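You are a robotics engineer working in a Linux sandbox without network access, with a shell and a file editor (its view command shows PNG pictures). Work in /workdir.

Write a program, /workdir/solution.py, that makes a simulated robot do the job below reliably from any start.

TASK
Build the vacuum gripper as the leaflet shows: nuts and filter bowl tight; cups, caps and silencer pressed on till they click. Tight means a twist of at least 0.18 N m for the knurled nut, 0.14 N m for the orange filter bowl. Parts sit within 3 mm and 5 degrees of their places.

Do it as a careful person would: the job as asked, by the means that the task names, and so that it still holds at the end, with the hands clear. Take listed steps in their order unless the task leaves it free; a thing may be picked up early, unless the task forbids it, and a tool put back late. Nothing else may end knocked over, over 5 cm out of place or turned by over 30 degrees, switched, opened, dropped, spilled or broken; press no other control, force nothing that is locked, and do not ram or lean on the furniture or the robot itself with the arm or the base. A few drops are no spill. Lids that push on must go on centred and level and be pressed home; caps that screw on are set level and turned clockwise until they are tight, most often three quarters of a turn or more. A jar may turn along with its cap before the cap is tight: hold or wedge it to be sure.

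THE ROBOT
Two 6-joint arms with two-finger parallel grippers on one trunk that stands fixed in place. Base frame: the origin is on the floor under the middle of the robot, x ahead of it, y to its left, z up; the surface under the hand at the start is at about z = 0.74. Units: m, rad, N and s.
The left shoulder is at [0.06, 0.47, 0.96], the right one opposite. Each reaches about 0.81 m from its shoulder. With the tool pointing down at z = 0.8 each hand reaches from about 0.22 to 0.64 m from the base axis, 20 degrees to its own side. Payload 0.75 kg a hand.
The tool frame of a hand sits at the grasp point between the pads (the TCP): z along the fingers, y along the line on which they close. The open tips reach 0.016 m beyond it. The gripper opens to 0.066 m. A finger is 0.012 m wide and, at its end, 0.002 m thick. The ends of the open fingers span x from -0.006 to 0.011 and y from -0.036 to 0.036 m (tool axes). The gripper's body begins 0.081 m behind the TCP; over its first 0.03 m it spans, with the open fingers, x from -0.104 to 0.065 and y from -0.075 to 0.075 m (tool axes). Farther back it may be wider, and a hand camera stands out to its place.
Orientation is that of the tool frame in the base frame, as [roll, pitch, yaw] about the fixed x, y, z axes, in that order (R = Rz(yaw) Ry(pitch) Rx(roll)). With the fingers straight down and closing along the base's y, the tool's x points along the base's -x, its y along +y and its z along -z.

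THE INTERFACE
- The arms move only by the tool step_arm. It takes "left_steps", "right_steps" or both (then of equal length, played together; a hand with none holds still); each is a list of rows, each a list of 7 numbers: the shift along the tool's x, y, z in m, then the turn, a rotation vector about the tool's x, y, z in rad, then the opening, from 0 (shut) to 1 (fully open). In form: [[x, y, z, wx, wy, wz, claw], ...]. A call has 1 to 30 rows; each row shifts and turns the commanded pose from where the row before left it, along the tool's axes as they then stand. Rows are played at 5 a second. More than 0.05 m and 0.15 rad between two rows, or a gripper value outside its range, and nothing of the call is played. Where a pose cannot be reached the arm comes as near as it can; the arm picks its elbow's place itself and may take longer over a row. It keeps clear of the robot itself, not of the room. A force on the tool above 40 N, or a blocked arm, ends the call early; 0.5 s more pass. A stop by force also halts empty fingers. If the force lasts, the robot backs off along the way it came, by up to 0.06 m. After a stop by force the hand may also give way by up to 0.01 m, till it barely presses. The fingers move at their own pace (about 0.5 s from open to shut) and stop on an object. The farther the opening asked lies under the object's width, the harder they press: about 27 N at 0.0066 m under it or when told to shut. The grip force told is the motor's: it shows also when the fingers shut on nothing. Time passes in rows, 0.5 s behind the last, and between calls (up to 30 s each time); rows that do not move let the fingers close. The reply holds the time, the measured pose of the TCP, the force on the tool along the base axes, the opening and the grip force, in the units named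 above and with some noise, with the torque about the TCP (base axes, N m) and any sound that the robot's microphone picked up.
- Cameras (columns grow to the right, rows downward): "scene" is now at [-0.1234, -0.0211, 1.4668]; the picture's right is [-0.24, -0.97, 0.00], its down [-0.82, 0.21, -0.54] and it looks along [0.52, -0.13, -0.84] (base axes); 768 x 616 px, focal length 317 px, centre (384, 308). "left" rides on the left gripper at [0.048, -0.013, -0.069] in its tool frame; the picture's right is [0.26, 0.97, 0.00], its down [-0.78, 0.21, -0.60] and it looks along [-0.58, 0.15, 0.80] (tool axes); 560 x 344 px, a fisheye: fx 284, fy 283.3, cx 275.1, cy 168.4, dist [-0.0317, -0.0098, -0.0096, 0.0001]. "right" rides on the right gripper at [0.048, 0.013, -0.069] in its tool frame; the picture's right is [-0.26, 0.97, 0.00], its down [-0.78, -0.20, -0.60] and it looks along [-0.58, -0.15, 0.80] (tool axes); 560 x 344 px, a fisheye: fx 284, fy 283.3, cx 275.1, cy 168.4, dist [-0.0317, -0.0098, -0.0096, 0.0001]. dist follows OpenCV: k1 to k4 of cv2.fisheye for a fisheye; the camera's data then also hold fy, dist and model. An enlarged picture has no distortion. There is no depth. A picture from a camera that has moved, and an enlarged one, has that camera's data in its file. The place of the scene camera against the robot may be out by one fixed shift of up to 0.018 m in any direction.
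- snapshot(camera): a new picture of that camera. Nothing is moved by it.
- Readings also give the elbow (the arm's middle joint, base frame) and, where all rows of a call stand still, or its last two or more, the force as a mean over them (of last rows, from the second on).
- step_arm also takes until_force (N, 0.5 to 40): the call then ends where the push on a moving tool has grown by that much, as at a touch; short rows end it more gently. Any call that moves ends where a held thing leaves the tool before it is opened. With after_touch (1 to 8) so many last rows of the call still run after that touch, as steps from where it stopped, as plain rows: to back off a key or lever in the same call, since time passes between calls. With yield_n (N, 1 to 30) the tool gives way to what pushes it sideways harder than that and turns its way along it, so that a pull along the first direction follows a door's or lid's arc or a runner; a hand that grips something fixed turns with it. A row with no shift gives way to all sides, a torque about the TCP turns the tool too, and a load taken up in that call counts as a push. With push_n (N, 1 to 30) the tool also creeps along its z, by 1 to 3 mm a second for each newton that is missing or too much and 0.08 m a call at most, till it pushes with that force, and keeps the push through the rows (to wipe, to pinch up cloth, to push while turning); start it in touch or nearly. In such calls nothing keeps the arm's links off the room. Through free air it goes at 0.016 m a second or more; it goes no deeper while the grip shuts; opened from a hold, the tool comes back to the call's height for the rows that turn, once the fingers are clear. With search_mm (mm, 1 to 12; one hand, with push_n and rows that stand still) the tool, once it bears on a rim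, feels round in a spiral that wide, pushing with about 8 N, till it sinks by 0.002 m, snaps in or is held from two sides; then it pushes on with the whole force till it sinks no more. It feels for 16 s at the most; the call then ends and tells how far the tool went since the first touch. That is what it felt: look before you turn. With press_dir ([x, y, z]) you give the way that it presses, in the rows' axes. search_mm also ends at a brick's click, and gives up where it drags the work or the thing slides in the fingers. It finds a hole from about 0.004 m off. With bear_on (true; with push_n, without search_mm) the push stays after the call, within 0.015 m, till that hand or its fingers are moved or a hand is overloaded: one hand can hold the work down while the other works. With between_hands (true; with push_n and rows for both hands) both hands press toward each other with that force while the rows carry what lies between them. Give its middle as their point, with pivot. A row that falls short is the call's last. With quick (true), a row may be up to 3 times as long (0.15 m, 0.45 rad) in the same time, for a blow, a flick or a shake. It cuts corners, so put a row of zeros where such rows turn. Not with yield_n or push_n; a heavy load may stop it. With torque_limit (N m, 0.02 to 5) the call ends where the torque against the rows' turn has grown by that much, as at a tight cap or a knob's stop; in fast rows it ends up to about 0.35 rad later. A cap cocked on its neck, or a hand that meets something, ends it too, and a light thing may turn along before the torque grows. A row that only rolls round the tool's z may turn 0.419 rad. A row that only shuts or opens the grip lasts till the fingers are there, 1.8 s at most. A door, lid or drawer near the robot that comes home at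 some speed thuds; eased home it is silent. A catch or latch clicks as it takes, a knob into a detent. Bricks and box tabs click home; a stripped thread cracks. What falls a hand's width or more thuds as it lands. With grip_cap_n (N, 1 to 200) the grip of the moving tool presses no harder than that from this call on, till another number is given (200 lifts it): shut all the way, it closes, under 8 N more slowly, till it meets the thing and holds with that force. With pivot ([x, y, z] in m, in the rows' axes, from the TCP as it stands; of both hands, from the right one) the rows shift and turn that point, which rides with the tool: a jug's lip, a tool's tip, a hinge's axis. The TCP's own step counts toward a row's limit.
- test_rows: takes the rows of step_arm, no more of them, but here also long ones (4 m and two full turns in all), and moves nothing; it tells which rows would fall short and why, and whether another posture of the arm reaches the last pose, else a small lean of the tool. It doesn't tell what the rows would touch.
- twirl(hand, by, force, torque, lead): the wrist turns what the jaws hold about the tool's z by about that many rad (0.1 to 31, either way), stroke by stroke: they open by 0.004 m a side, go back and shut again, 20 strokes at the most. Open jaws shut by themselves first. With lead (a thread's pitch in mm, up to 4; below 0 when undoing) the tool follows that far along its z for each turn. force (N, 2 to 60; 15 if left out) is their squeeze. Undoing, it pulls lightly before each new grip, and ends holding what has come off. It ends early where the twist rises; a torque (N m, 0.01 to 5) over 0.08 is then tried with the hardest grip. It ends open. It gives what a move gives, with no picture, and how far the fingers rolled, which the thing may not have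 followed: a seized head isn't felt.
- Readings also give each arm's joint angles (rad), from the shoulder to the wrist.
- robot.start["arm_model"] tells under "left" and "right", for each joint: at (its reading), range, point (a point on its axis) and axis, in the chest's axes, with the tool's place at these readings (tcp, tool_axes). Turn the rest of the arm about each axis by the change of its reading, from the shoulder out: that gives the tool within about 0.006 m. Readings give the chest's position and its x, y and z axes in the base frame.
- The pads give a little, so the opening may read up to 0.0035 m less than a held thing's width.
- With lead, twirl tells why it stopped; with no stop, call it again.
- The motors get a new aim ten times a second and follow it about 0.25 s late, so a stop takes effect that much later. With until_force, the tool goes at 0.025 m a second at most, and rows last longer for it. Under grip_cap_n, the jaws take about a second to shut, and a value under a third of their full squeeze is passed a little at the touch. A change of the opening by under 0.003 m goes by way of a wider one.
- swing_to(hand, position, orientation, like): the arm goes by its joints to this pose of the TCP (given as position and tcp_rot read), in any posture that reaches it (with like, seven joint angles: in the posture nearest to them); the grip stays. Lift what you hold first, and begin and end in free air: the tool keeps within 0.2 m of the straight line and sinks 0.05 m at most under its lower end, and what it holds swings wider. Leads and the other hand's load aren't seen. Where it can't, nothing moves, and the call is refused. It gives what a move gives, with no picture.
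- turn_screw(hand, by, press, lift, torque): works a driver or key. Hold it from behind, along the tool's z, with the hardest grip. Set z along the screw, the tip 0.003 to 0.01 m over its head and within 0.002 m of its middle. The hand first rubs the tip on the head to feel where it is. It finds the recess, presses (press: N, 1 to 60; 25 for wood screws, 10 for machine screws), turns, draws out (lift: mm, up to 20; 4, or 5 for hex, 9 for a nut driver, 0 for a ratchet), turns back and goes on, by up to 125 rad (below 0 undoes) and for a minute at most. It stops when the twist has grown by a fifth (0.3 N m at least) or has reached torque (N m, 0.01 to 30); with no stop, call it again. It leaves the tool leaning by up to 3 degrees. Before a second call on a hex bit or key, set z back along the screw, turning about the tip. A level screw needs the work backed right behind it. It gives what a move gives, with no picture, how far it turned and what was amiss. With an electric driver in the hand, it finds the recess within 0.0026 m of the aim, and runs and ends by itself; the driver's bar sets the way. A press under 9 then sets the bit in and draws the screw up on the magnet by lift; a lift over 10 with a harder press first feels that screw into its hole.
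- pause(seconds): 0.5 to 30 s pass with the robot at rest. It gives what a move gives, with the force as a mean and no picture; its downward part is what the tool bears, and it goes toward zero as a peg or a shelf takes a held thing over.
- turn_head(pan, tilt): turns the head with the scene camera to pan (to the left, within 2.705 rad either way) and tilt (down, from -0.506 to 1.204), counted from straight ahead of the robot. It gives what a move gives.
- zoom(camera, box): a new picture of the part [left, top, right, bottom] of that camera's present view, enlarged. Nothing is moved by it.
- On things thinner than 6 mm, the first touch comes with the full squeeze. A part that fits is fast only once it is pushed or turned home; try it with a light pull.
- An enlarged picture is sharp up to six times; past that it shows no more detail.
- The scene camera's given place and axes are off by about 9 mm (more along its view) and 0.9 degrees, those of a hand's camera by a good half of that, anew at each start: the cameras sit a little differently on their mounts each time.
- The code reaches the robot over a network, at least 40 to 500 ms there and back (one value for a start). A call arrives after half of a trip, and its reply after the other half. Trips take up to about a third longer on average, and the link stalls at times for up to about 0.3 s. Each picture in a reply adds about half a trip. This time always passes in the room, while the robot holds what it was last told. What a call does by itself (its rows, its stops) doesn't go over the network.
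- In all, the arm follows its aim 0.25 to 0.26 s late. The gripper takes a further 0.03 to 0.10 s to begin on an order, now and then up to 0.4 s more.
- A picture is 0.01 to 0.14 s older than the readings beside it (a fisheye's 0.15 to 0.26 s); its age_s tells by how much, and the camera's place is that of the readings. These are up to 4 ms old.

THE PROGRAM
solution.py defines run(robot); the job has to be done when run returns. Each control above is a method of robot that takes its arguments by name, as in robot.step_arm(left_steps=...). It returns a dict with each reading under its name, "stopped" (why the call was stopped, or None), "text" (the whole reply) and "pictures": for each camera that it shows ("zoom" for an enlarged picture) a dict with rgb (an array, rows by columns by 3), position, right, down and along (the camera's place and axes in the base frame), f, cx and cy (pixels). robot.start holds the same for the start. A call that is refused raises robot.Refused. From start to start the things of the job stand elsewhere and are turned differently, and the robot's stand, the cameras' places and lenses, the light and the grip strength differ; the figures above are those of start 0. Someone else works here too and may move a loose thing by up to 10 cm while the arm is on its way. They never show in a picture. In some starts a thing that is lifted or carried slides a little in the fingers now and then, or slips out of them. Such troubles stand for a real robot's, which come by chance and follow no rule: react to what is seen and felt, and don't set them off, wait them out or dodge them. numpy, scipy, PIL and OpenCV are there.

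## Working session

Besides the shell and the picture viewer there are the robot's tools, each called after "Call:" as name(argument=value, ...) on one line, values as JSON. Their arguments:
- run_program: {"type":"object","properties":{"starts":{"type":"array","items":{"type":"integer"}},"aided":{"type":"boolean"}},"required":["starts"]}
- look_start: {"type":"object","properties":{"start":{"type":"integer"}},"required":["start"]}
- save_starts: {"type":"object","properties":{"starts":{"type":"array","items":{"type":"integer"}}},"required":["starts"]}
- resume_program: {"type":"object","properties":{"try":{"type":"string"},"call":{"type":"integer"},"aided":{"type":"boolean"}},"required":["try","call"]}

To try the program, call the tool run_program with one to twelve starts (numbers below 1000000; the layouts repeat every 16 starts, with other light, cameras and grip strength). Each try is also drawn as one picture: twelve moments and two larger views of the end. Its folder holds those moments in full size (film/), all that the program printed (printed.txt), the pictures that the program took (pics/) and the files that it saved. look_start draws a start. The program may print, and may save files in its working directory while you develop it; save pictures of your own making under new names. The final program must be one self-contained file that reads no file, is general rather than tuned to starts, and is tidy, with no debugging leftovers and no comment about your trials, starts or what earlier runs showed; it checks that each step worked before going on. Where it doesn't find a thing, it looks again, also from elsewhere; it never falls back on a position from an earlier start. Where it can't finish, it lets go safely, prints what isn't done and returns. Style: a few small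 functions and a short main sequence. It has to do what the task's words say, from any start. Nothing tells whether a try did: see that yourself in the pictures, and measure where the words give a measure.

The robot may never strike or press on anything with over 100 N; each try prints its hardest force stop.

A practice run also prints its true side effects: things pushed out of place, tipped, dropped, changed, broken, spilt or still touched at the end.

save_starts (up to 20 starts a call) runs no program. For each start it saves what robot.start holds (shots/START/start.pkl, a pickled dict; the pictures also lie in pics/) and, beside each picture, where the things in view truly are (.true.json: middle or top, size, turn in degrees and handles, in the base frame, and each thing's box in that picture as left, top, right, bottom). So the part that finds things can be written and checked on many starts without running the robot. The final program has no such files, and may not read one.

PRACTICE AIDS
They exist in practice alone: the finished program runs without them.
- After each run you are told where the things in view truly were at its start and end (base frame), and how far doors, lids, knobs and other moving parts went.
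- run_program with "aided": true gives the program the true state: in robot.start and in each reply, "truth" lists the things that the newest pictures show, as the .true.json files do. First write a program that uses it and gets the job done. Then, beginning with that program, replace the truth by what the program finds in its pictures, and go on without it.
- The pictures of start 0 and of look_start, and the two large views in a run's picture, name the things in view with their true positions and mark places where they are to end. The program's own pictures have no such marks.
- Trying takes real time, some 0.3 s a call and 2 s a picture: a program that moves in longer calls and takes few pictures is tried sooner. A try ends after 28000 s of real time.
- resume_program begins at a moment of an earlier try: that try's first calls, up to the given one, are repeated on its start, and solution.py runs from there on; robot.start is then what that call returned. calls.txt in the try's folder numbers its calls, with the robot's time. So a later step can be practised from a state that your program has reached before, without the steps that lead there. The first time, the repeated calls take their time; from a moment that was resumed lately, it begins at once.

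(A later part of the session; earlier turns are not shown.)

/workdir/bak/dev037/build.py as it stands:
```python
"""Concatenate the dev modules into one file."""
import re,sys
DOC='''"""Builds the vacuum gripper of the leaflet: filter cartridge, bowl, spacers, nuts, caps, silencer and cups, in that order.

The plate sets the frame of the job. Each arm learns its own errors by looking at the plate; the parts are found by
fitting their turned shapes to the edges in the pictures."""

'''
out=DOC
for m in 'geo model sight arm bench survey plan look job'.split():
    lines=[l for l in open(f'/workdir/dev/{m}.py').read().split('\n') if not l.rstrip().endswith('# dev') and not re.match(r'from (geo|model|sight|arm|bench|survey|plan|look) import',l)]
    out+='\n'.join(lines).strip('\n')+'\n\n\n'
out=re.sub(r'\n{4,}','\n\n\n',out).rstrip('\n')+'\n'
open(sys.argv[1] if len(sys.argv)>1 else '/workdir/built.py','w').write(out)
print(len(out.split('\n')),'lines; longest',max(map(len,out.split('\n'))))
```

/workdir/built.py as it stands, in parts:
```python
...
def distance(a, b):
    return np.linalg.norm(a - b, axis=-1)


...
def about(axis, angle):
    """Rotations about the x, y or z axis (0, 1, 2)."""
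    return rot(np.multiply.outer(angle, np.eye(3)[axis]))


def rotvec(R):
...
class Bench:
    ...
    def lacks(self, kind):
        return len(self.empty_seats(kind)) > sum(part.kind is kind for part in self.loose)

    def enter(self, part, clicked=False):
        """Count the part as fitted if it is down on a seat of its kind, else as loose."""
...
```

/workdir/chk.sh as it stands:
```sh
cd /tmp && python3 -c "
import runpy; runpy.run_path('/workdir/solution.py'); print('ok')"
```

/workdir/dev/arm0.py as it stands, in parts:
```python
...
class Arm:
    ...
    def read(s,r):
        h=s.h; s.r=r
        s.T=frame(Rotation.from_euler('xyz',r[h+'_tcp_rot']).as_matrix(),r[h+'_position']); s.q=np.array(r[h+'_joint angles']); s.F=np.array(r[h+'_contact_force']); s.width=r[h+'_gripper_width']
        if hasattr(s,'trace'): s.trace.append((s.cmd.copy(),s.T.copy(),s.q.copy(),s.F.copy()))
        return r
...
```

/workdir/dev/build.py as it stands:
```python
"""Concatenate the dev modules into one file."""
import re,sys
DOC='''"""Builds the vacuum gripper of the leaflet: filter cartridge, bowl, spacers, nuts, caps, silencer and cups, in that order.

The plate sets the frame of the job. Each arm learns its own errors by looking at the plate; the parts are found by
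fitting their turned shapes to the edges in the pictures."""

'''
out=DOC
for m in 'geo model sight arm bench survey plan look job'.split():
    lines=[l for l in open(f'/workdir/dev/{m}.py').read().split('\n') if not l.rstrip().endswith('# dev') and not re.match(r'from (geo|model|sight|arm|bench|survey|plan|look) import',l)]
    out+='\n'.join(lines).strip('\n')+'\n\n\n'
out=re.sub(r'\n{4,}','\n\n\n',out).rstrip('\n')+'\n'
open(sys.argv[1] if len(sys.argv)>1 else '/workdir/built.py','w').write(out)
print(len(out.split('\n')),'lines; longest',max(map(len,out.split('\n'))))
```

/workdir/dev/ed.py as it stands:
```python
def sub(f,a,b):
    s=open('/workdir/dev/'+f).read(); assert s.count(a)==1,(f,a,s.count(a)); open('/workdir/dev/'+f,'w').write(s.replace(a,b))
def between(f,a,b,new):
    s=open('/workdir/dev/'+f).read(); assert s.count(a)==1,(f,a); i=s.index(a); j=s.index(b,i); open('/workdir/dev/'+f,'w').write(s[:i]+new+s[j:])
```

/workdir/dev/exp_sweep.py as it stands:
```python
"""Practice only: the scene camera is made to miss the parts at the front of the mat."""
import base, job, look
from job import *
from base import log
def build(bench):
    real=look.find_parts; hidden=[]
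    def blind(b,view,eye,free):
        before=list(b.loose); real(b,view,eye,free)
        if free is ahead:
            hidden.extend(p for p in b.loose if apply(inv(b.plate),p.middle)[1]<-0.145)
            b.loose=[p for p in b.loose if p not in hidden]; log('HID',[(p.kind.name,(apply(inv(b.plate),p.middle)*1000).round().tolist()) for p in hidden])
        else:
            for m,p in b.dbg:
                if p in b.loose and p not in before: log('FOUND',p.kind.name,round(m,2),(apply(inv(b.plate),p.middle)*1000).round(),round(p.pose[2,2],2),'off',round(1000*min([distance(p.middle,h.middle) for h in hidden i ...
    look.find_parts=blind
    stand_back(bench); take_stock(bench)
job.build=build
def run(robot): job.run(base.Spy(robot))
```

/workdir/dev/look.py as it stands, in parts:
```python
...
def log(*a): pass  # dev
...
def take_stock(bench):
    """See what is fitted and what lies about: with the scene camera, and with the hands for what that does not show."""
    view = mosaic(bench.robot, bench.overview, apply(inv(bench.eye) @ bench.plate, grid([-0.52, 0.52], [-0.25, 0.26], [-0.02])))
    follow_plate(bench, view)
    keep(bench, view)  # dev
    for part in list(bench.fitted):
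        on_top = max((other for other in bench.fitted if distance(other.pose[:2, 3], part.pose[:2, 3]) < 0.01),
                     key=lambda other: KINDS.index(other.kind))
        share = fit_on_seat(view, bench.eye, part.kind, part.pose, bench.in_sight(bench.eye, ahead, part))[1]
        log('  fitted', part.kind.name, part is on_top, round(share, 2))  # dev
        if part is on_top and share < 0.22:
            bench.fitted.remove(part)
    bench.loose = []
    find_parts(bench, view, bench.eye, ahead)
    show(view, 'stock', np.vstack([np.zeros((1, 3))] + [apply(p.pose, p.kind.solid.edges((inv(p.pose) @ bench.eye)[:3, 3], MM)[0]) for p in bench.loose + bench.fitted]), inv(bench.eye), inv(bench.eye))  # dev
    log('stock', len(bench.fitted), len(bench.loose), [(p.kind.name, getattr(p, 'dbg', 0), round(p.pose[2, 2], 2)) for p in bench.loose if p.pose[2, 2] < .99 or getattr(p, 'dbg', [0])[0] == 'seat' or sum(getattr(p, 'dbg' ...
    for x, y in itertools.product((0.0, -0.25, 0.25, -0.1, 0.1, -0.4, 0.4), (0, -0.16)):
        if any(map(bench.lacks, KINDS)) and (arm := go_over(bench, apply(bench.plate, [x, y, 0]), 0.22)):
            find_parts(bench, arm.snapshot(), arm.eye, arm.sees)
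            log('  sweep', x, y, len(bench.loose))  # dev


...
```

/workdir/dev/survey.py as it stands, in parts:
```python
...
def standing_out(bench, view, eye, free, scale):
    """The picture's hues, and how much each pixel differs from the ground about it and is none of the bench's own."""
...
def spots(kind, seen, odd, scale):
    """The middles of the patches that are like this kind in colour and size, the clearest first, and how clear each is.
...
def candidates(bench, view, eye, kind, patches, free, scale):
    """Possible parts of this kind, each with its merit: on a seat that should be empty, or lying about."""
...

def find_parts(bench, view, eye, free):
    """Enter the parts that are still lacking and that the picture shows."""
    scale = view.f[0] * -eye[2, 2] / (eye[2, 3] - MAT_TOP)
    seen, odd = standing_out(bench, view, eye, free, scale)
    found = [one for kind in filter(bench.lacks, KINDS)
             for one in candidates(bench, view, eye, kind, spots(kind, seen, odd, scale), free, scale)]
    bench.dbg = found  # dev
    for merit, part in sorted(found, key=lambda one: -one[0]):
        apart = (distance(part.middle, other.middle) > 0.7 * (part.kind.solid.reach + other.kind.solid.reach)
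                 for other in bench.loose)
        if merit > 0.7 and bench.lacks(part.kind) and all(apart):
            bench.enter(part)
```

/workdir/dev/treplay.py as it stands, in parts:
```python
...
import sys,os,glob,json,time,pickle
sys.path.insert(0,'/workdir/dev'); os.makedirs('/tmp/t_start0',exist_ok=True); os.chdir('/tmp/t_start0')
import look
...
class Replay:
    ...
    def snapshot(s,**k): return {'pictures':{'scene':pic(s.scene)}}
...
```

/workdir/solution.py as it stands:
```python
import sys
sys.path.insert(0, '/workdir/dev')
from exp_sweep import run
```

Call:
run_program(starts=[59,7,2,15], aided=true)

```text
start 59: the program ran to its end; ended at 184 s after 81 calls; force stops 0; side effects: none; picture: runs/041_start59/film.png
truly, at the start (base frame, m): blue spacer middle [0.306, 0.148, 0.756], turned -14.0 degrees; blue spacer middle [0.381, -0.172, 0.756], turned 38.0 degrees; blue spacer middle [0.407, 0.109, 0.756], turned -144.0 degrees; blue spacer middle [0.381, 0.276, 0.756], turned 155.0 degrees; filter cartridge middle [0.479, 0.227, 0.761], turned 167.0 degrees; knurled nut middle [0.296, -0.209, 0.754], turned -91.0 degrees; suction cup middle [0.588, -0.361, 0.761], turned -151.0 degrees; knurled nut middle [0.311, -0.016, 0.754], turned 120.0 degrees; suction cup middle [0.59, -0.216, 0.761], turned -47.0 degrees; knurled nut middle [0.53, 0.226, 0.754], turned 153.0 degrees; suction cup middle [0.329, -0.413, 0.761], turned 90.0 degrees; knurled nut middle [0.584, -0.006, 0.754], turned 94.0 degrees; suction cup middle [0.452, -0.348, 0.761], turned 37.0 degrees; red blanking cap middle [0.313, -0.12, 0.756], turned 173.0 degrees; red blanking cap middle [0.352, -0.025, 0.756], turned -9.0 degrees; orange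 filter bowl middle [0.452, 0.161, 0.764], turned 149.0 degrees
truly, at the end (base frame, m): blue spacer middle [0.306, 0.148, 0.756], turned -14.0 degrees; blue spacer middle [0.381, -0.172, 0.756], turned 38.0 degrees; blue spacer middle [0.407, 0.109, 0.756], turned -144.0 degrees; blue spacer middle [0.381, 0.276, 0.756], turned 155.0 degrees; filter cartridge middle [0.479, 0.227, 0.761], turned 167.0 degrees; knurled nut middle [0.296, -0.209, 0.754], turned -91.0 degrees; suction cup middle [0.588, -0.361, 0.761], turned -151.0 degrees; knurled nut middle [0.311, -0.016, 0.754], turned 120.0 degrees; suction cup middle [0.59, -0.216, 0.761], turned -47.0 degrees; knurled nut middle [0.53, 0.226, 0.754], turned 153.0 degrees; suction cup middle [0.329, -0.413, 0.761], turned 90.0 degrees; knurled nut middle [0.584, -0.006, 0.754], turned 94.0 degrees; suction cup middle [0.452, -0.348, 0.761], turned 37.0 degrees; red blanking cap middle [0.313, -0.12, 0.756], turned 173.0 degrees; red blanking cap middle [0.352, -0.025, 0.756], turned -9.0 degrees; orange filter bowl middle [0.452, 0.161, 0.764], turned 149.0 degrees
Not done: filter cartridge not fitted, filter bowl not fitted, spacer not fitted, spacer not fitted, spacer not fitted, spacer not fitted, nut not fitted, nut not fitted, nut not fitted, nut not fitted, cap not fitted, cap not fitted, silencer not fitted, cup not fitted, cup not fitted, cup not fitted, cup not fitted.

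start 7: the program ran to its end; ended at 187 s after 73 calls; force stops 0; side effects: none; picture: runs/041_start7/film.png
truly, at the start (base frame, m): blue spacer middle [0.434, 0.114, 0.756], turned -177.0 degrees; blue spacer middle [0.543, -0.172, 0.756], turned -176.0 degrees; blue spacer middle [0.283, -0.089, 0.756], turned 176.0 degrees; blue spacer middle [0.418, 0.258, 0.756], turned -38.0 degrees; filter cartridge middle [0.277, 0.062, 0.761], turned -60.0 degrees; knurled nut middle [0.286, 0.3, 0.754], turned 154.0 degrees; suction cup middle [0.278, 0.013, 0.761], turned -154.0 degrees; knurled nut middle [0.557, 0.132, 0.75], turned -3.0 degrees; suction cup middle [0.429, -0.169, 0.761], turned 38.0 degrees; knurled nut middle [0.344, 0.097, 0.754], turned -2.0 degrees; suction cup middle [0.338, -0.14, 0.761], turned 12.0 degrees; knurled nut middle [0.549, 0.022, 0.754], turned -114.0 degrees; suction cup middle [0.375, -0.325, 0.761], turned -118.0 degrees; red blanking cap middle [0.487, -0.316, 0.756], turned -3.0 degrees; red blanking cap middle [0.559, -0.029, 0.748], turned -158.0 degrees; orange filter bowl middle [0.528, 0.29, 0.764], turned -101.0 degrees
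truly, at the end (base frame, m): blue spacer middle [0.434, 0.114, 0.756], turned -177.0 degrees; blue spacer middle [0.543, -0.172, 0.756], turned -176.0 degrees; blue spacer middle [0.283, -0.089, 0.756], turned 176.0 degrees; blue spacer middle [0.418, 0.258, 0.756], turned -38.0 degrees; filter cartridge middle [0.277, 0.062, 0.761], turned -60.0 degrees; knurled nut middle [0.286, 0.3, 0.754], turned 154.0 degrees; suction cup middle [0.278, 0.013, 0.761], turned -154.0 degrees; knurled nut middle [0.557, 0.132, 0.75], turned -3.0 degrees; suction cup middle [0.429, -0.169, 0.761], turned 38.0 degrees; knurled nut middle [0.344, 0.097, 0.754], turned -2.0 degrees; suction cup middle [0.338, -0.14, 0.761], turned 12.0 degrees; knurled nut middle [0.549, 0.022, 0.754], turned -114.0 degrees; suction cup middle [0.375, -0.325, 0.761], turned -118.0 degrees; red blanking cap middle [0.487, -0.316, 0.756], turned -3.0 degrees; red blanking cap middle [0.559, -0.029, 0.748], turned -158.0 degrees; orange filter bowl middle [0.528, 0.29, 0.764], turned -101.0 degrees
Not done: filter cartridge not fitted, filter bowl not fitted, spacer not fitted, spacer not fitted, spacer not fitted, spacer not fitted, nut not fitted, nut not fitted, nut not fitted, nut not fitted, cap not fitted, cap not fitted, silencer not fitted, cup not fitted, cup not fitted, cup not fitted, cup not fitted.

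start 2: the program ran to its end; ended at 208 s after 89 calls; force stops 0; side effects: none; picture: runs/041_start2/film.png
truly, at the start (base frame, m): blue spacer middle [0.61, 0.198, 0.748], turned -40.0 degrees; blue spacer middle [0.318, 0.189, 0.756], turned 149.0 degrees; blue spacer middle [0.484, 0.116, 0.756], turned -134.0 degrees; blue spacer middle [0.368, -0.104, 0.756], turned 160.0 degrees; filter cartridge middle [0.434, 0.072, 0.761], turned 62.0 degrees; knurled nut middle [0.605, 0.124, 0.751], turned 166.0 degrees; suction cup middle [0.598, -0.049, 0.761], turned -95.0 degrees; knurled nut middle [0.513, 0.309, 0.754], turned 119.0 degrees; suction cup middle [0.323, -0.2, 0.761], turned -27.0 degrees; knurled nut middle [0.376, 0.31, 0.754], turned -127.0 degrees; suction cup middle [0.557, -0.31, 0.761], turned 29.0 degrees; knurled nut middle [0.451, 0.323, 0.754], turned 52.0 degrees; suction cup middle [0.42, -0.309, 0.761], turned -109.0 degrees; red blanking cap middle [0.318, -0.021, 0.756], turned 65.0 degrees; red blanking cap middle [0.288, -0.327, 0.756], turned -61.0 degrees; orange filter bowl middle [0.31, 0.106, 0.764], turned 54.0 degrees
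truly, at the end (base frame, m): blue spacer middle [0.61, 0.198, 0.748], turned -40.0 degrees; blue spacer middle [0.318, 0.189, 0.756], turned 149.0 degrees; blue spacer middle [0.484, 0.116, 0.756], turned -134.0 degrees; blue spacer middle [0.368, -0.104, 0.756], turned 160.0 degrees; filter cartridge middle [0.434, 0.072, 0.761], turned 62.0 degrees; knurled nut middle [0.605, 0.124, 0.751], turned 166.0 degrees; suction cup middle [0.598, -0.049, 0.761], turned -95.0 degrees; knurled nut middle [0.513, 0.309, 0.754], turned 119.0 degrees; suction cup middle [0.323, -0.2, 0.761], turned -27.0 degrees; knurled nut middle [0.376, 0.31, 0.754], turned -127.0 degrees; suction cup middle [0.557, -0.31, 0.761], turned 29.0 degrees; knurled nut middle [0.451, 0.323, 0.754], turned 52.0 degrees; suction cup middle [0.42, -0.309, 0.761], turned -109.0 degrees; red blanking cap middle [0.318, -0.021, 0.756], turned 65.0 degrees; red blanking cap middle [0.288, -0.327, 0.756], turned -61.0 degrees; orange filter bowl middle [0.31, 0.106, 0.764], turned 54.0 degrees
Not done: filter cartridge not fitted, filter bowl not fitted, spacer not fitted, spacer not fitted, spacer not fitted, spacer not fitted, nut not fitted, nut not fitted, nut not fitted, nut not fitted, cap not fitted, cap not fitted, silencer not fitted, cup not fitted, cup not fitted, cup not fitted, cup not fitted.

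start 15: the program ran to its end; ended at 188 s after 77 calls; force stops 0; side effects: none; picture: runs/041_start15/film.png
truly, at the start (base frame, m): blue spacer middle [0.583, 0.184, 0.756], turned 0.0 degrees; blue spacer middle [0.374, 0.155, 0.756], turned 127.0 degrees; blue spacer middle [0.465, 0.369, 0.756], turned 120.0 degrees; blue spacer middle [0.309, 0.243, 0.756], turned -49.0 degrees; filter cartridge middle [0.515, 0.403, 0.761], turned 26.0 degrees; knurled nut middle [0.419, 0.436, 0.751], turned 110.0 degrees; suction cup middle [0.579, -0.307, 0.761], turned -94.0 degrees; knurled nut middle [0.46, 0.32, 0.754], turned 96.0 degrees; suction cup middle [0.322, -0.098, 0.761], turned 92.0 degrees; knurled nut middle [0.329, 0.029, 0.754], turned -128.0 degrees; suction cup middle [0.317, 0.113, 0.761], turned -20.0 degrees; knurled nut middle [0.303, 0.325, 0.754], turned 167.0 degrees; suction cup middle [0.398, -0.283, 0.761], turned 107.0 degrees; red blanking cap middle [0.436, -0.141, 0.756], turned -113.0 degrees; red blanking cap middle [0.368, 0.106, 0.756], turned 10.0 degrees; orange filter bowl middle [0.682, 0.314, 0.756], turned 113.0 degrees
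truly, at the end (base frame, m): blue spacer middle [0.583, 0.184, 0.756], turned 0.0 degrees; blue spacer middle [0.374, 0.155, 0.756], turned 127.0 degrees; blue spacer middle [0.465, 0.369, 0.756], turned 120.0 degrees; blue spacer middle [0.309, 0.243, 0.756], turned -49.0 degrees; filter cartridge middle [0.515, 0.403, 0.761], turned 26.0 degrees; knurled nut middle [0.419, 0.436, 0.751], turned 110.0 degrees; suction cup middle [0.579, -0.307, 0.761], turned -94.0 degrees; knurled nut middle [0.46, 0.32, 0.754], turned 96.0 degrees; suction cup middle [0.322, -0.098, 0.761], turned 92.0 degrees; knurled nut middle [0.329, 0.029, 0.754], turned -128.0 degrees; suction cup middle [0.317, 0.113, 0.761], turned -20.0 degrees; knurled nut middle [0.303, 0.325, 0.754], turned 167.0 degrees; suction cup middle [0.398, -0.283, 0.761], turned 107.0 degrees; red blanking cap middle [0.436, -0.141, 0.756], turned -113.0 degrees; red blanking cap middle [0.368, 0.106, 0.756], turned 10.0 degrees; orange filter bowl middle [0.682, 0.314, 0.756], turned 113.0 degrees
Not done: filter cartridge not fitted, filter bowl not fitted, spacer not fitted, spacer not fitted, spacer not fitted, spacer not fitted, nut not fitted, nut not fitted, nut not fitted, nut not fitted, cap not fitted, cap not fitted, silencer not fitted, cup not fitted, cup not fitted, cup not fitted, cup not fitted.
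```

```bash
cd /workdir; grep "HID\|FOUND\|sweep\|^stock\|#" runs/041_start*/log.txt | cut -c10-230; mkdir -p bak/dev041 && cp dev/*.py bak/dev041/; python3 dev/build.py && python3 dev/lint.py && cp built.py solution.py && sh chk.sh; cp built.py bak/dev041/; diff bak/dev037/built.py solution.py
```

```text
start15/log.txt:HID [('spacer', [-213.0, -176.0, -10.0]), ('cup', [-83.0, -168.0, -5.0]), ('cup', [128.0, -163.0, -5.0]), ('nut', [1.0, -156.0, -12.0]), ('nut', [-295.0, -182.0, -12.0])]
start15/log.txt:stock 0 12 [('nut', (0.42, 0.84), 0.72)]
start15/log.txt:FOUND nut 0.82 [-91. 117. -13.] -0.73 off 288
start15/log.txt:FOUND cup 1.31 [ 129. -163.   -5.] 1.0 off 1
start15/log.txt:  sweep 0.0 0 14
start15/log.txt:FOUND nut 1.29 [   3. -156.  -12.] 1.0 off 2
start15/log.txt:FOUND cup 0.88 [ -82. -166.   -5.] 1.0 off 2
start15/log.txt:  sweep 0.0 -0.16 16
start15/log.txt:  sweep -0.25 0 16
start15/log.txt:FOUND spacer 1.31 [-211. -178.  -10.] 1.0 off 3
start15/log.txt:  sweep -0.25 -0.16 17
start2/log.txt:HID [('cap', [-49.0, -167.0, -10.0]), ('silencer', [181.0, -187.0, -0.0]), ('cap', [257.0, -197.0, -10.0]), ('spacer', [-259.0, -167.0, -10.0]), ('filter bowl', [-176.0, -175.0, -2.0]), ('cup', [130.0, -162
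start2/log.txt:stock 0 11 [('nut', (0.4, 0.9), 0.7)]
start2/log.txt:FOUND filter bowl 1.11 [-176. -175.   -1.] 1.0 off 1
start2/log.txt:  sweep 0.0 0 12
start2/log.txt:FOUND cap 1.35 [ -48. -167.  -10.] 1.0 off 1
start2/log.txt:FOUND cup 1.12 [ 132. -162.   -5.] 1.0 off 2
start2/log.txt:  sweep 0.0 -0.16 14
start2/log.txt:  sweep -0.25 0 14
start2/log.txt:FOUND spacer 1.35 [-260. -166.  -10.] 1.0 off 1
start2/log.txt:  sweep -0.25 -0.16 15
start2/log.txt:  sweep 0.25 0 15
start2/log.txt:FOUND cap 1.17 [ 258. -195.  -10.] 1.0 off 2
start2/log.txt:FOUND silencer 1.32 [ 181. -185.   -0.] 1.0 off 2
start2/log.txt:  sweep 0.25 -0.16 17
start59/log.txt:HID [('spacer', [-268.0, -179.0, -10.0]), ('cap', [0.0, -172.0, -10.0]), ('nut', [89.0, -189.0, -12.0]), ('nut', [-104.0, -174.0, -12.0]), ('cup', [293.0, -156.0, -6.0])]
start59/log.txt:stock 0 12 []
start59/log.txt:FOUND nut 1.42 [-104. -174.  -12.] 1.0 off 1
start59/log.txt:  sweep 0.0 0 13
start59/log.txt:FOUND nut 1.31 [  90. -189.  -12.] 1.0 off 2
start59/log.txt:FOUND cap 1.27 [   2. -172.  -10.] 1.0 off 2
start59/log.txt:FOUND cup 0.83 [   8. -267.  -11.] 0.68 off 306
start59/log.txt:  sweep 0.0 -0.16 16
start59/log.txt:  sweep -0.25 0 16
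start59/log.txt:FOUND spacer 1.28 [-268. -180.  -10.] 1.0 off 1
start59/log.txt:  sweep -0.25 -0.16 17
start7/log.txt:HID [('spacer', [69.0, -152.0, -10.0]), ('filter cartridge', [-82.0, -158.0, -5.0]), ('nut', [-320.0, -149.0, -12.0]), ('cup', [-33.0, -157.0, -6.0])]
start7/log.txt:stock 0 13 [('nut', (0.47, 0.71), -0.73)]
start7/log.txt:FOUND filter cartridge 1.04 [ -82. -158.   -5.] 1.0 off 0
start7/log.txt:FOUND nut 0.79 [-382.  121.  -18.] 0.93 off 278
start7/log.txt:FOUND cup 1.18 [ -33. -154.   -3.] 0.93 off 4
start7/log.txt:  sweep 0.0 0 16
start7/log.txt:FOUND spacer 1.27 [  69. -152.  -10.] 1.0 off 1
start7/log.txt:  sweep 0.0 -0.16 17
1615 lines; longest 130
unused ['_', '__init__', 'run']
undefined set()
['    home. `colour` gives the ranges of log(red / green), log(blue / green) and log(green / the mat\'s green)."""', '    score, fits = np.tanh(np.log(outside / inside)).mean(1), []', '    r, g, b = np.moveaxis(np.log(rgb + 4.0), -1, 0)', '    return np.stack([r - g, b - g, g - np.log(MAT_COLOUR[1] + 4)], -1)']
160 functions
ok
267a268
> GLARE = np.array([(-0.15, 0.03), (-0.1, 0.12), (0.38, 2)])
997a999,1004
> def coloured(colour, seen, odd):
>     """At half the picture's size, how well each pixel that stands out lies within these ranges of hue."""
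>     beyond = np.maximum(colour[:, 0] - seen, seen - colour[:, 1]) / [0.08, 0.08, 0.15]
>     return cv2.resize(np.float32(odd * np.clip(1 - beyond.max(2), 0, 1)), None, fx=0.5, fy=0.5, interpolation=cv2.INTER_AREA)
> 
> 
999,1003c1006,1011
<     """The middles of the patches that are like this kind in colour and size, the clearest first, and how clear each is."""
<     beyond = np.maximum(kind.colour[:, 0] - seen, seen - kind.colour[:, 1]) / [0.08, 0.08, 0.15]
<     like = cv2.resize(np.float32(odd * np.clip(1 - beyond.max(2), 0, 1)), None, fx=0.5, fy=0.5, interpolation=cv2.INTER_AREA)
<     size = 0.2 * kind.solid.reach * scale
<     peaks = cv2.GaussianBlur(like, (0, 0), size) - 1.5 * cv2.GaussianBlur(like, (0, 0), 3 * size)
---
>     """The middles of the patches that are like this kind in colour and size, the clearest first, and how clear each is.
>     The flat top of a nut may mirror a lamp, so glare that adjoins brass may count as brass."""
>     size, likes = 0.2 * kind.solid.reach * scale, [coloured(kind.colour, seen, odd)]
>     if kind is NUT:
>         likes.append(np.maximum(likes[0], coloured(GLARE, seen, odd) * (cv2.GaussianBlur(likes[0], (0, 0), size) > 0.03)))
>     peaks = np.max([cv2.GaussianBlur(like, (0, 0), size) - 1.5 * cv2.GaussianBlur(like, (0, 0), 3 * size) for like in likes], 0)
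1020c1028,1030
<     for contrast, uv in patches[:len(seats) + 8]:
---
>     rays = [(contrast, eye[:3, :3] @ view.rays(uv)) for contrast, uv in patches if free(view.rays(uv)[None] * 0.3)[0]]
>     rays = [(contrast, ray) for contrast, ray in rays if bench.off_clutter(eye[:3, 3] + ray * (0.755 - eye[2, 3]) / ray[2]) > 0]
>     for contrast, ray in rays[:len(seats) + 8]:
1024,1029c1034,1037
<         ray = eye[:3, :3] @ view.rays(uv)
<         if free(view.rays(uv)[None] * 0.3)[0] and bench.off_clutter(eye[:3, 3] + ray * (0.755 - eye[2, 3]) / ray[2]) > 0:
<             part, share = make_out(bench, view, eye, kind, ray, 0.5 * kind.solid.reach, 0.68, free)
<             if share and all(distance(part.middle, other) > kind.solid.reach for other in certain):
<                 missed = sum(distance(part.middle, miss) < 0.015 for miss in bench.misses)
<                 found.append((contrast + share - oddness(bench, part) - 0.2 * missed, part))
---
>         part, share = make_out(bench, view, eye, kind, ray, 0.5 * kind.solid.reach, 0.68, free)
>         if share and all(distance(part.middle, other) > kind.solid.reach for other in certain):
>             missed = sum(distance(part.middle, miss) < 0.015 for miss in bench.misses)
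>             found.append((contrast + share - oddness(bench, part) - 0.2 * missed, part))
1250,1251c1258,1259
<     for x in (0.0, -0.25, 0.25, -0.1, 0.1, -0.4, 0.4):
<         if any(map(bench.lacks, KINDS)) and (arm := go_over(bench, apply(bench.plate, [x, 0, 0]), 0.22)):
---
>     for x, y in itertools.product((0.0, -0.25, 0.25, -0.1, 0.1, -0.4, 0.4), (0, -0.16)):
>         if any(map(bench.lacks, KINDS)) and (arm := go_over(bench, apply(bench.plate, [x, y, 0]), 0.22)):
```

```bash
cd /workdir; python3 - <<'E'
import sys; sys.path.insert(0,'/workdir/dev')
from ed import sub,between
s=open('/workdir/dev/survey.py').read(); i=s.index('def find_parts(')
s=s[:i]+'''def enter_best(bench, found, least):
    """Of the possible parts with at least this merit, enter the best that are still lacking."""
    for merit, part in sorted(found, key=lambda one: -one[0]):
        apart = (distance(part.middle, other.middle) > 0.7 * (part.kind.solid.reach + other.kind.solid.reach)
                 for other in bench.loose + [fitted for fitted in bench.fitted if fitted.kind is part.kind])
        if merit > least and bench.lacks(part.kind) and all(apart):
            bench.enter(part)


def find_parts(bench, view, eye, free, least=0.7):
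    """Enter the parts that are still lacking and that the picture shows; give all the possible ones."""
    scale = view.f[0] * -eye[2, 2] / (eye[2, 3] - MAT_TOP)
    seen, odd = standing_out(bench, view, eye, free, scale)
    found = [one for kind in filter(bench.lacks, KINDS)
             for one in candidates(bench, view, eye, kind, spots(kind, seen, odd, scale), free, scale)]
    bench.dbg = found  # dev
    enter_best(bench, found, least)
    return found
'''
open('/workdir/dev/survey.py','w').write(s)
sub('look.py','''    for x, y in itertools.product((0.0,''','''    possible = []
    for x, y in itertools.product((0.0,''')
sub('look.py','''            find_parts(bench, arm.snapshot(), arm.eye, arm.sees)
            log('  sweep', x, y, len(bench.loose))  # dev
''','''            possible += find_parts(bench, arm.snapshot(), arm.eye, arm.sees, least=1.0)
            log('  sweep', x, y, len(bench.loose))  # dev
    enter_best(bench, possible, 0.7)
''')
sub('exp_sweep.py','def blind(b,view,eye,free):\n        before=list(b.loose); real(b,view,eye,free)','def blind(b,view,eye,free,least=0.7):\n        before=list(b.loose); r=real(b,view,eye,free,least)')
sub('exp_sweep.py','    look.find_parts=blind\n','        return r\n    look.find_parts=blind\n')
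sub('exp_sweep.py','take_stock(bench)\n','take_stock(bench); log("END",len(bench.loose),[round(1000*min([distance(p.middle,h.middle) for p in bench.loose if h.kind is p.kind]+[1])) for h in hidden])\n')
E
sed -n '/^def take_stock/,/^def look_at_part/p' dev/look.py | grep -v "# dev"; printf "import sys\nsys.path.insert(0, '/workdir/dev')\nfrom exp_sweep import run\n" > solution.py; python3 dev/treplay.py 040_start59 | cut -c1-150
```

```text
def take_stock(bench):
    """See what is fitted and what lies about: with the scene camera, and with the hands for what that does not show."""
    view = mosaic(bench.robot, bench.overview, apply(inv(bench.eye) @ bench.plate, grid([-0.52, 0.52], [-0.25, 0.26], [-0.02])))
    follow_plate(bench, view)
    for part in list(bench.fitted):
        on_top = max((other for other in bench.fitted if distance(other.pose[:2, 3], part.pose[:2, 3]) < 0.01),
                     key=lambda other: KINDS.index(other.kind))
        share = fit_on_seat(view, bench.eye, part.kind, part.pose, bench.in_sight(bench.eye, ahead, part))[1]
        if part is on_top and share < 0.22:
            bench.fitted.remove(part)
    bench.loose = []
    find_parts(bench, view, bench.eye, ahead)
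    possible = []
    for x, y in itertools.product((0.0, -0.25, 0.25, -0.1, 0.1, -0.4, 0.4), (0, -0.16)):
        if any(map(bench.lacks, KINDS)) and (arm := go_over(bench, apply(bench.plate, [x, y, 0]), 0.22)):
            possible += find_parts(bench, arm.snapshot(), arm.eye, arm.sees, least=1.0)
    enter_best(bench, possible, 0.7)


def look_at_part(bench, arm, part):
040_start59 17 15s [(1.24, 'nut', (0.4, 0.84), [-104.0, -174.0, -12.0], 1.0)] | next [(0.24, 'cup', "('seat', [0.16", [75.0, 38.0]), (0.69, 'nut', '(0
```

Call:
run_program(starts=[59,7,2,15], aided=true)

```text
start 59: the program ran to its end; ended at 220 s after 89 calls; force stops 0; side effects: none; picture: runs/042_start59/film.png
truly, at the start (base frame, m): blue spacer middle [0.306, 0.148, 0.756], turned -14.0 degrees; blue spacer middle [0.381, -0.172, 0.756], turned 38.0 degrees; blue spacer middle [0.407, 0.109, 0.756], turned -144.0 degrees; blue spacer middle [0.381, 0.276, 0.756], turned 155.0 degrees; filter cartridge middle [0.479, 0.227, 0.761], turned 167.0 degrees; knurled nut middle [0.296, -0.209, 0.754], turned -91.0 degrees; suction cup middle [0.588, -0.361, 0.761], turned -151.0 degrees; knurled nut middle [0.311, -0.016, 0.754], turned 120.0 degrees; suction cup middle [0.59, -0.216, 0.761], turned -47.0 degrees; knurled nut middle [0.53, 0.226, 0.754], turned 153.0 degrees; suction cup middle [0.329, -0.413, 0.761], turned 90.0 degrees; knurled nut middle [0.584, -0.006, 0.754], turned 94.0 degrees; suction cup middle [0.452, -0.348, 0.761], turned 37.0 degrees; red blanking cap middle [0.313, -0.12, 0.756], turned 173.0 degrees; red blanking cap middle [0.352, -0.025, 0.756], turned -9.0 degrees; orange filter bowl middle [0.452, 0.161, 0.764], turned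 149.0 degrees
truly, at the end (base frame, m): blue spacer middle [0.306, 0.148, 0.756], turned -14.0 degrees; blue spacer middle [0.381, -0.172, 0.756], turned 38.0 degrees; blue spacer middle [0.407, 0.109, 0.756], turned -144.0 degrees; blue spacer middle [0.381, 0.276, 0.756], turned 155.0 degrees; filter cartridge middle [0.479, 0.227, 0.761], turned 167.0 degrees; knurled nut middle [0.296, -0.209, 0.754], turned -91.0 degrees; suction cup middle [0.588, -0.361, 0.761], turned -151.0 degrees; knurled nut middle [0.311, -0.016, 0.754], turned 120.0 degrees; suction cup middle [0.59, -0.216, 0.761], turned -47.0 degrees; knurled nut middle [0.53, 0.226, 0.754], turned 153.0 degrees; suction cup middle [0.329, -0.413, 0.761], turned 90.0 degrees; knurled nut middle [0.584, -0.006, 0.754], turned 94.0 degrees; suction cup middle [0.452, -0.348, 0.761], turned 37.0 degrees; red blanking cap middle [0.313, -0.12, 0.756], turned 173.0 degrees; red blanking cap middle [0.352, -0.025, 0.756], turned -9.0 degrees; orange filter bowl middle [0.452, 0.161, 0.764], turned 149.0 degrees
Not done: filter cartridge not fitted, filter bowl not fitted, spacer not fitted, spacer not fitted, spacer not fitted, spacer not fitted, nut not fitted, nut not fitted, nut not fitted, nut not fitted, cap not fitted, cap not fitted, silencer not fitted, cup not fitted, cup not fitted, cup not fitted, cup not fitted.

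start 7: the program ran to its end; ended at 191 s after 73 calls; force stops 0; side effects: none; picture: runs/042_start7/film.png
truly, at the start (base frame, m): blue spacer middle [0.434, 0.114, 0.756], turned -177.0 degrees; blue spacer middle [0.543, -0.172, 0.756], turned -176.0 degrees; blue spacer middle [0.283, -0.089, 0.756], turned 176.0 degrees; blue spacer middle [0.418, 0.258, 0.756], turned -38.0 degrees; filter cartridge middle [0.277, 0.062, 0.761], turned -60.0 degrees; knurled nut middle [0.286, 0.3, 0.754], turned 154.0 degrees; suction cup middle [0.278, 0.013, 0.761], turned -154.0 degrees; knurled nut middle [0.557, 0.132, 0.75], turned -3.0 degrees; suction cup middle [0.429, -0.169, 0.761], turned 38.0 degrees; knurled nut middle [0.344, 0.097, 0.754], turned -2.0 degrees; suction cup middle [0.338, -0.14, 0.761], turned 12.0 degrees; knurled nut middle [0.549, 0.022, 0.754], turned -114.0 degrees; suction cup middle [0.375, -0.325, 0.761], turned -118.0 degrees; red blanking cap middle [0.487, -0.316, 0.756], turned -3.0 degrees; red blanking cap middle [0.559, -0.029, 0.748], turned -158.0 degrees; orange filter bowl middle [0.528, 0.29, 0.764], turned -101.0 degrees
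truly, at the end (base frame, m): blue spacer middle [0.434, 0.114, 0.756], turned -177.0 degrees; blue spacer middle [0.543, -0.172, 0.756], turned -176.0 degrees; blue spacer middle [0.283, -0.089, 0.756], turned 176.0 degrees; blue spacer middle [0.418, 0.258, 0.756], turned -38.0 degrees; filter cartridge middle [0.277, 0.062, 0.761], turned -60.0 degrees; knurled nut middle [0.286, 0.3, 0.754], turned 154.0 degrees; suction cup middle [0.278, 0.013, 0.761], turned -154.0 degrees; knurled nut middle [0.557, 0.132, 0.75], turned -3.0 degrees; suction cup middle [0.429, -0.169, 0.761], turned 38.0 degrees; knurled nut middle [0.344, 0.097, 0.754], turned -2.0 degrees; suction cup middle [0.338, -0.14, 0.761], turned 12.0 degrees; knurled nut middle [0.549, 0.022, 0.754], turned -114.0 degrees; suction cup middle [0.375, -0.325, 0.761], turned -118.0 degrees; red blanking cap middle [0.487, -0.316, 0.756], turned -3.0 degrees; red blanking cap middle [0.559, -0.029, 0.748], turned -158.0 degrees; orange filter bowl middle [0.528, 0.29, 0.764], turned -101.0 degrees
Not done: filter cartridge not fitted, filter bowl not fitted, spacer not fitted, spacer not fitted, spacer not fitted, spacer not fitted, nut not fitted, nut not fitted, nut not fitted, nut not fitted, cap not fitted, cap not fitted, silencer not fitted, cup not fitted, cup not fitted, cup not fitted, cup not fitted.

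start 2: the program ran to its end; ended at 198 s after 89 calls; force stops 0; side effects: none; picture: runs/042_start2/film.png
truly, at the start (base frame, m): blue spacer middle [0.61, 0.198, 0.748], turned -40.0 degrees; blue spacer middle [0.318, 0.189, 0.756], turned 149.0 degrees; blue spacer middle [0.484, 0.116, 0.756], turned -134.0 degrees; blue spacer middle [0.368, -0.104, 0.756], turned 160.0 degrees; filter cartridge middle [0.434, 0.072, 0.761], turned 62.0 degrees; knurled nut middle [0.605, 0.124, 0.751], turned 166.0 degrees; suction cup middle [0.598, -0.049, 0.761], turned -95.0 degrees; knurled nut middle [0.513, 0.309, 0.754], turned 119.0 degrees; suction cup middle [0.323, -0.2, 0.761], turned -27.0 degrees; knurled nut middle [0.376, 0.31, 0.754], turned -127.0 degrees; suction cup middle [0.557, -0.31, 0.761], turned 29.0 degrees; knurled nut middle [0.451, 0.323, 0.754], turned 52.0 degrees; suction cup middle [0.42, -0.309, 0.761], turned -109.0 degrees; red blanking cap middle [0.318, -0.021, 0.756], turned 65.0 degrees; red blanking cap middle [0.288, -0.327, 0.756], turned -61.0 degrees; orange filter bowl middle [0.31, 0.106, 0.764], turned 54.0 degrees
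truly, at the end (base frame, m): blue spacer middle [0.61, 0.198, 0.748], turned -40.0 degrees; blue spacer middle [0.318, 0.189, 0.756], turned 149.0 degrees; blue spacer middle [0.484, 0.116, 0.756], turned -134.0 degrees; blue spacer middle [0.368, -0.104, 0.756], turned 160.0 degrees; filter cartridge middle [0.434, 0.072, 0.761], turned 62.0 degrees; knurled nut middle [0.605, 0.124, 0.751], turned 166.0 degrees; suction cup middle [0.598, -0.049, 0.761], turned -95.0 degrees; knurled nut middle [0.513, 0.309, 0.754], turned 119.0 degrees; suction cup middle [0.323, -0.2, 0.761], turned -27.0 degrees; knurled nut middle [0.376, 0.31, 0.754], turned -127.0 degrees; suction cup middle [0.557, -0.31, 0.761], turned 29.0 degrees; knurled nut middle [0.451, 0.323, 0.754], turned 52.0 degrees; suction cup middle [0.42, -0.309, 0.761], turned -109.0 degrees; red blanking cap middle [0.318, -0.021, 0.756], turned 65.0 degrees; red blanking cap middle [0.288, -0.327, 0.756], turned -61.0 degrees; orange filter bowl middle [0.31, 0.106, 0.764], turned 54.0 degrees
Not done: filter cartridge not fitted, filter bowl not fitted, spacer not fitted, spacer not fitted, spacer not fitted, spacer not fitted, nut not fitted, nut not fitted, nut not fitted, nut not fitted, cap not fitted, cap not fitted, silencer not fitted, cup not fitted, cup not fitted, cup not fitted, cup not fitted.

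start 15: the program ran to its end; ended at 273 s after 93 calls; force stops 0; side effects: none; picture: runs/042_start15/film.png
truly, at the start (base frame, m): blue spacer middle [0.583, 0.184, 0.756], turned 0.0 degrees; blue spacer middle [0.374, 0.155, 0.756], turned 127.0 degrees; blue spacer middle [0.465, 0.369, 0.756], turned 120.0 degrees; blue spacer middle [0.309, 0.243, 0.756], turned -49.0 degrees; filter cartridge middle [0.515, 0.403, 0.761], turned 26.0 degrees; knurled nut middle [0.419, 0.436, 0.751], turned 110.0 degrees; suction cup middle [0.579, -0.307, 0.761], turned -94.0 degrees; knurled nut middle [0.46, 0.32, 0.754], turned 96.0 degrees; suction cup middle [0.322, -0.098, 0.761], turned 92.0 degrees; knurled nut middle [0.329, 0.029, 0.754], turned -128.0 degrees; suction cup middle [0.317, 0.113, 0.761], turned -20.0 degrees; knurled nut middle [0.303, 0.325, 0.754], turned 167.0 degrees; suction cup middle [0.398, -0.283, 0.761], turned 107.0 degrees; red blanking cap middle [0.436, -0.141, 0.756], turned -113.0 degrees; red blanking cap middle [0.368, 0.106, 0.756], turned 10.0 degrees; orange filter bowl middle [0.682, 0.314, 0.756], turned 113.0 degrees
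truly, at the end (base frame, m): blue spacer middle [0.583, 0.184, 0.756], turned 0.0 degrees; blue spacer middle [0.374, 0.155, 0.756], turned 127.0 degrees; blue spacer middle [0.465, 0.369, 0.756], turned 120.0 degrees; blue spacer middle [0.309, 0.243, 0.756], turned -49.0 degrees; filter cartridge middle [0.515, 0.403, 0.761], turned 26.0 degrees; knurled nut middle [0.419, 0.436, 0.751], turned 110.0 degrees; suction cup middle [0.579, -0.307, 0.761], turned -94.0 degrees; knurled nut middle [0.46, 0.32, 0.754], turned 96.0 degrees; suction cup middle [0.322, -0.098, 0.761], turned 92.0 degrees; knurled nut middle [0.329, 0.029, 0.754], turned -128.0 degrees; suction cup middle [0.317, 0.113, 0.761], turned -20.0 degrees; knurled nut middle [0.303, 0.325, 0.754], turned 167.0 degrees; suction cup middle [0.398, -0.283, 0.761], turned 107.0 degrees; red blanking cap middle [0.436, -0.141, 0.756], turned -113.0 degrees; red blanking cap middle [0.368, 0.106, 0.756], turned 10.0 degrees; orange filter bowl middle [0.682, 0.314, 0.756], turned 113.0 degrees
Not done: filter cartridge not fitted, filter bowl not fitted, spacer not fitted, spacer not fitted, spacer not fitted, spacer not fitted, nut not fitted, nut not fitted, nut not fitted, nut not fitted, cap not fitted, cap not fitted, silencer not fitted, cup not fitted, cup not fitted, cup not fitted, cup not fitted.
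```

```bash
cd /workdir && grep "HID\|FOUND\|sweep\|END\|#" runs/042_start*/log.txt | cut -c10-230; ls bak; cat solution.py | head
```

```text
start15/log.txt:HID [('spacer', [-213.0, -176.0, -10.0]), ('nut', [1.0, -156.0, -12.0]), ('cup', [128.0, -163.0, -5.0]), ('cup', [-83.0, -168.0, -6.0]), ('nut', [-295.0, -182.0, -12.0])]
start15/log.txt:FOUND cup 1.31 [ 129. -164.   -5.] 1.0 off 1
start15/log.txt:  sweep 0.0 0 13
start15/log.txt:FOUND nut 1.3 [   3. -156.  -12.] 1.0 off 2
start15/log.txt:  sweep 0.0 -0.16 14
start15/log.txt:  sweep -0.25 0 14
start15/log.txt:FOUND spacer 1.3 [-211. -178.  -10.] 1.0 off 3
start15/log.txt:FOUND nut 1.25 [-293. -184.  -12.] 1.0 off 3
start15/log.txt:  sweep -0.25 -0.16 16
start15/log.txt:  sweep 0.25 0 16
start15/log.txt:  sweep 0.25 -0.16 16
start15/log.txt:  sweep -0.1 0 16
start15/log.txt:FOUND cup 1.2 [ -81. -168.   -6.] 1.0 off 2
start15/log.txt:  sweep -0.1 -0.16 17
start15/log.txt:END 17 [3, 2, 1, 2, 3]
start2/log.txt:HID [('cap', [-49.0, -167.0, -10.0]), ('silencer', [181.0, -187.0, -0.0]), ('cap', [257.0, -197.0, -10.0]), ('spacer', [-259.0, -167.0, -10.0]), ('filter bowl', [-176.0, -175.0, -2.0]), ('cup', [130.0, -162
start2/log.txt:FOUND filter bowl 1.17 [-176. -176.   -1.] 1.0 off 1
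start2/log.txt:FOUND spacer 1.16 [-255. -166.   -7.] 0.93 off 5
start2/log.txt:  sweep 0.0 0 13
start2/log.txt:FOUND cap 1.37 [ -48. -167.  -10.] 1.0 off 1
start2/log.txt:FOUND cup 1.23 [ 131. -162.   -5.] 1.0 off 1
start2/log.txt:  sweep 0.0 -0.16 15
start2/log.txt:  sweep -0.25 0 15
start2/log.txt:  sweep -0.25 -0.16 15
start2/log.txt:  sweep 0.25 0 15
start2/log.txt:FOUND cap 1.17 [ 257. -196.  -10.] 1.0 off 1
start2/log.txt:FOUND silencer 1.33 [ 181. -186.   -0.] 1.0 off 1
start2/log.txt:  sweep 0.25 -0.16 17
start2/log.txt:END 17 [1, 1, 1, 5, 1, 1]
start59/log.txt:HID [('cap', [0.0, -172.0, -10.0]), ('spacer', [-268.0, -179.0, -10.0]), ('nut', [89.0, -189.0, -12.0]), ('nut', [-104.0, -174.0, -12.0]), ('cup', [293.0, -156.0, -6.0])]
start59/log.txt:FOUND nut 1.44 [-104. -174.  -12.] 1.0 off 1
start59/log.txt:  sweep 0.0 0 13
start59/log.txt:FOUND nut 1.33 [  91. -188.  -12.] 1.0 off 2
start59/log.txt:FOUND cap 1.33 [   2. -172.  -10.] 1.0 off 2
start59/log.txt:  sweep 0.0 -0.16 15
start59/log.txt:  sweep -0.25 0 15
start59/log.txt:FOUND spacer 1.26 [-268. -180.  -10.] 1.0 off 1
start59/log.txt:  sweep -0.25 -0.16 16
start59/log.txt:  sweep 0.25 0 16
start59/log.txt:FOUND cup 1.27 [ 294. -154.   -6.] 1.0 off 2
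start59/log.txt:  sweep 0.25 -0.16 17
start59/log.txt:END 17 [2, 1, 2, 1, 2]
start7/log.txt:HID [('spacer', [69.0, -152.0, -10.0]), ('filter cartridge', [-82.0, -158.0, -5.0]), ('nut', [-320.0, -149.0, -12.0]), ('cup', [-33.0, -157.0, -6.0])]
start7/log.txt:FOUND cup 1.19 [ -39. -159.   -3.] 0.68 off 7
start7/log.txt:  sweep 0.0 0 14
start7/log.txt:FOUND filter cartridge 1.3 [ -82. -158.   -5.] 1.0 off 0
start7/log.txt:FOUND spacer 1.26 [  69. -152.  -10.] 1.0 off 0
start7/log.txt:FOUND nut 1.33 [-320. -149.  -12.] 1.0 off 0
start7/log.txt:  sweep 0.0 -0.16 17
start7/log.txt:END 17 [0, 0, 0, 7]
dev023
dev031
dev033
dev036
dev037
dev041
import sys
sys.path.insert(0, '/workdir/dev')
from exp_sweep import run
```

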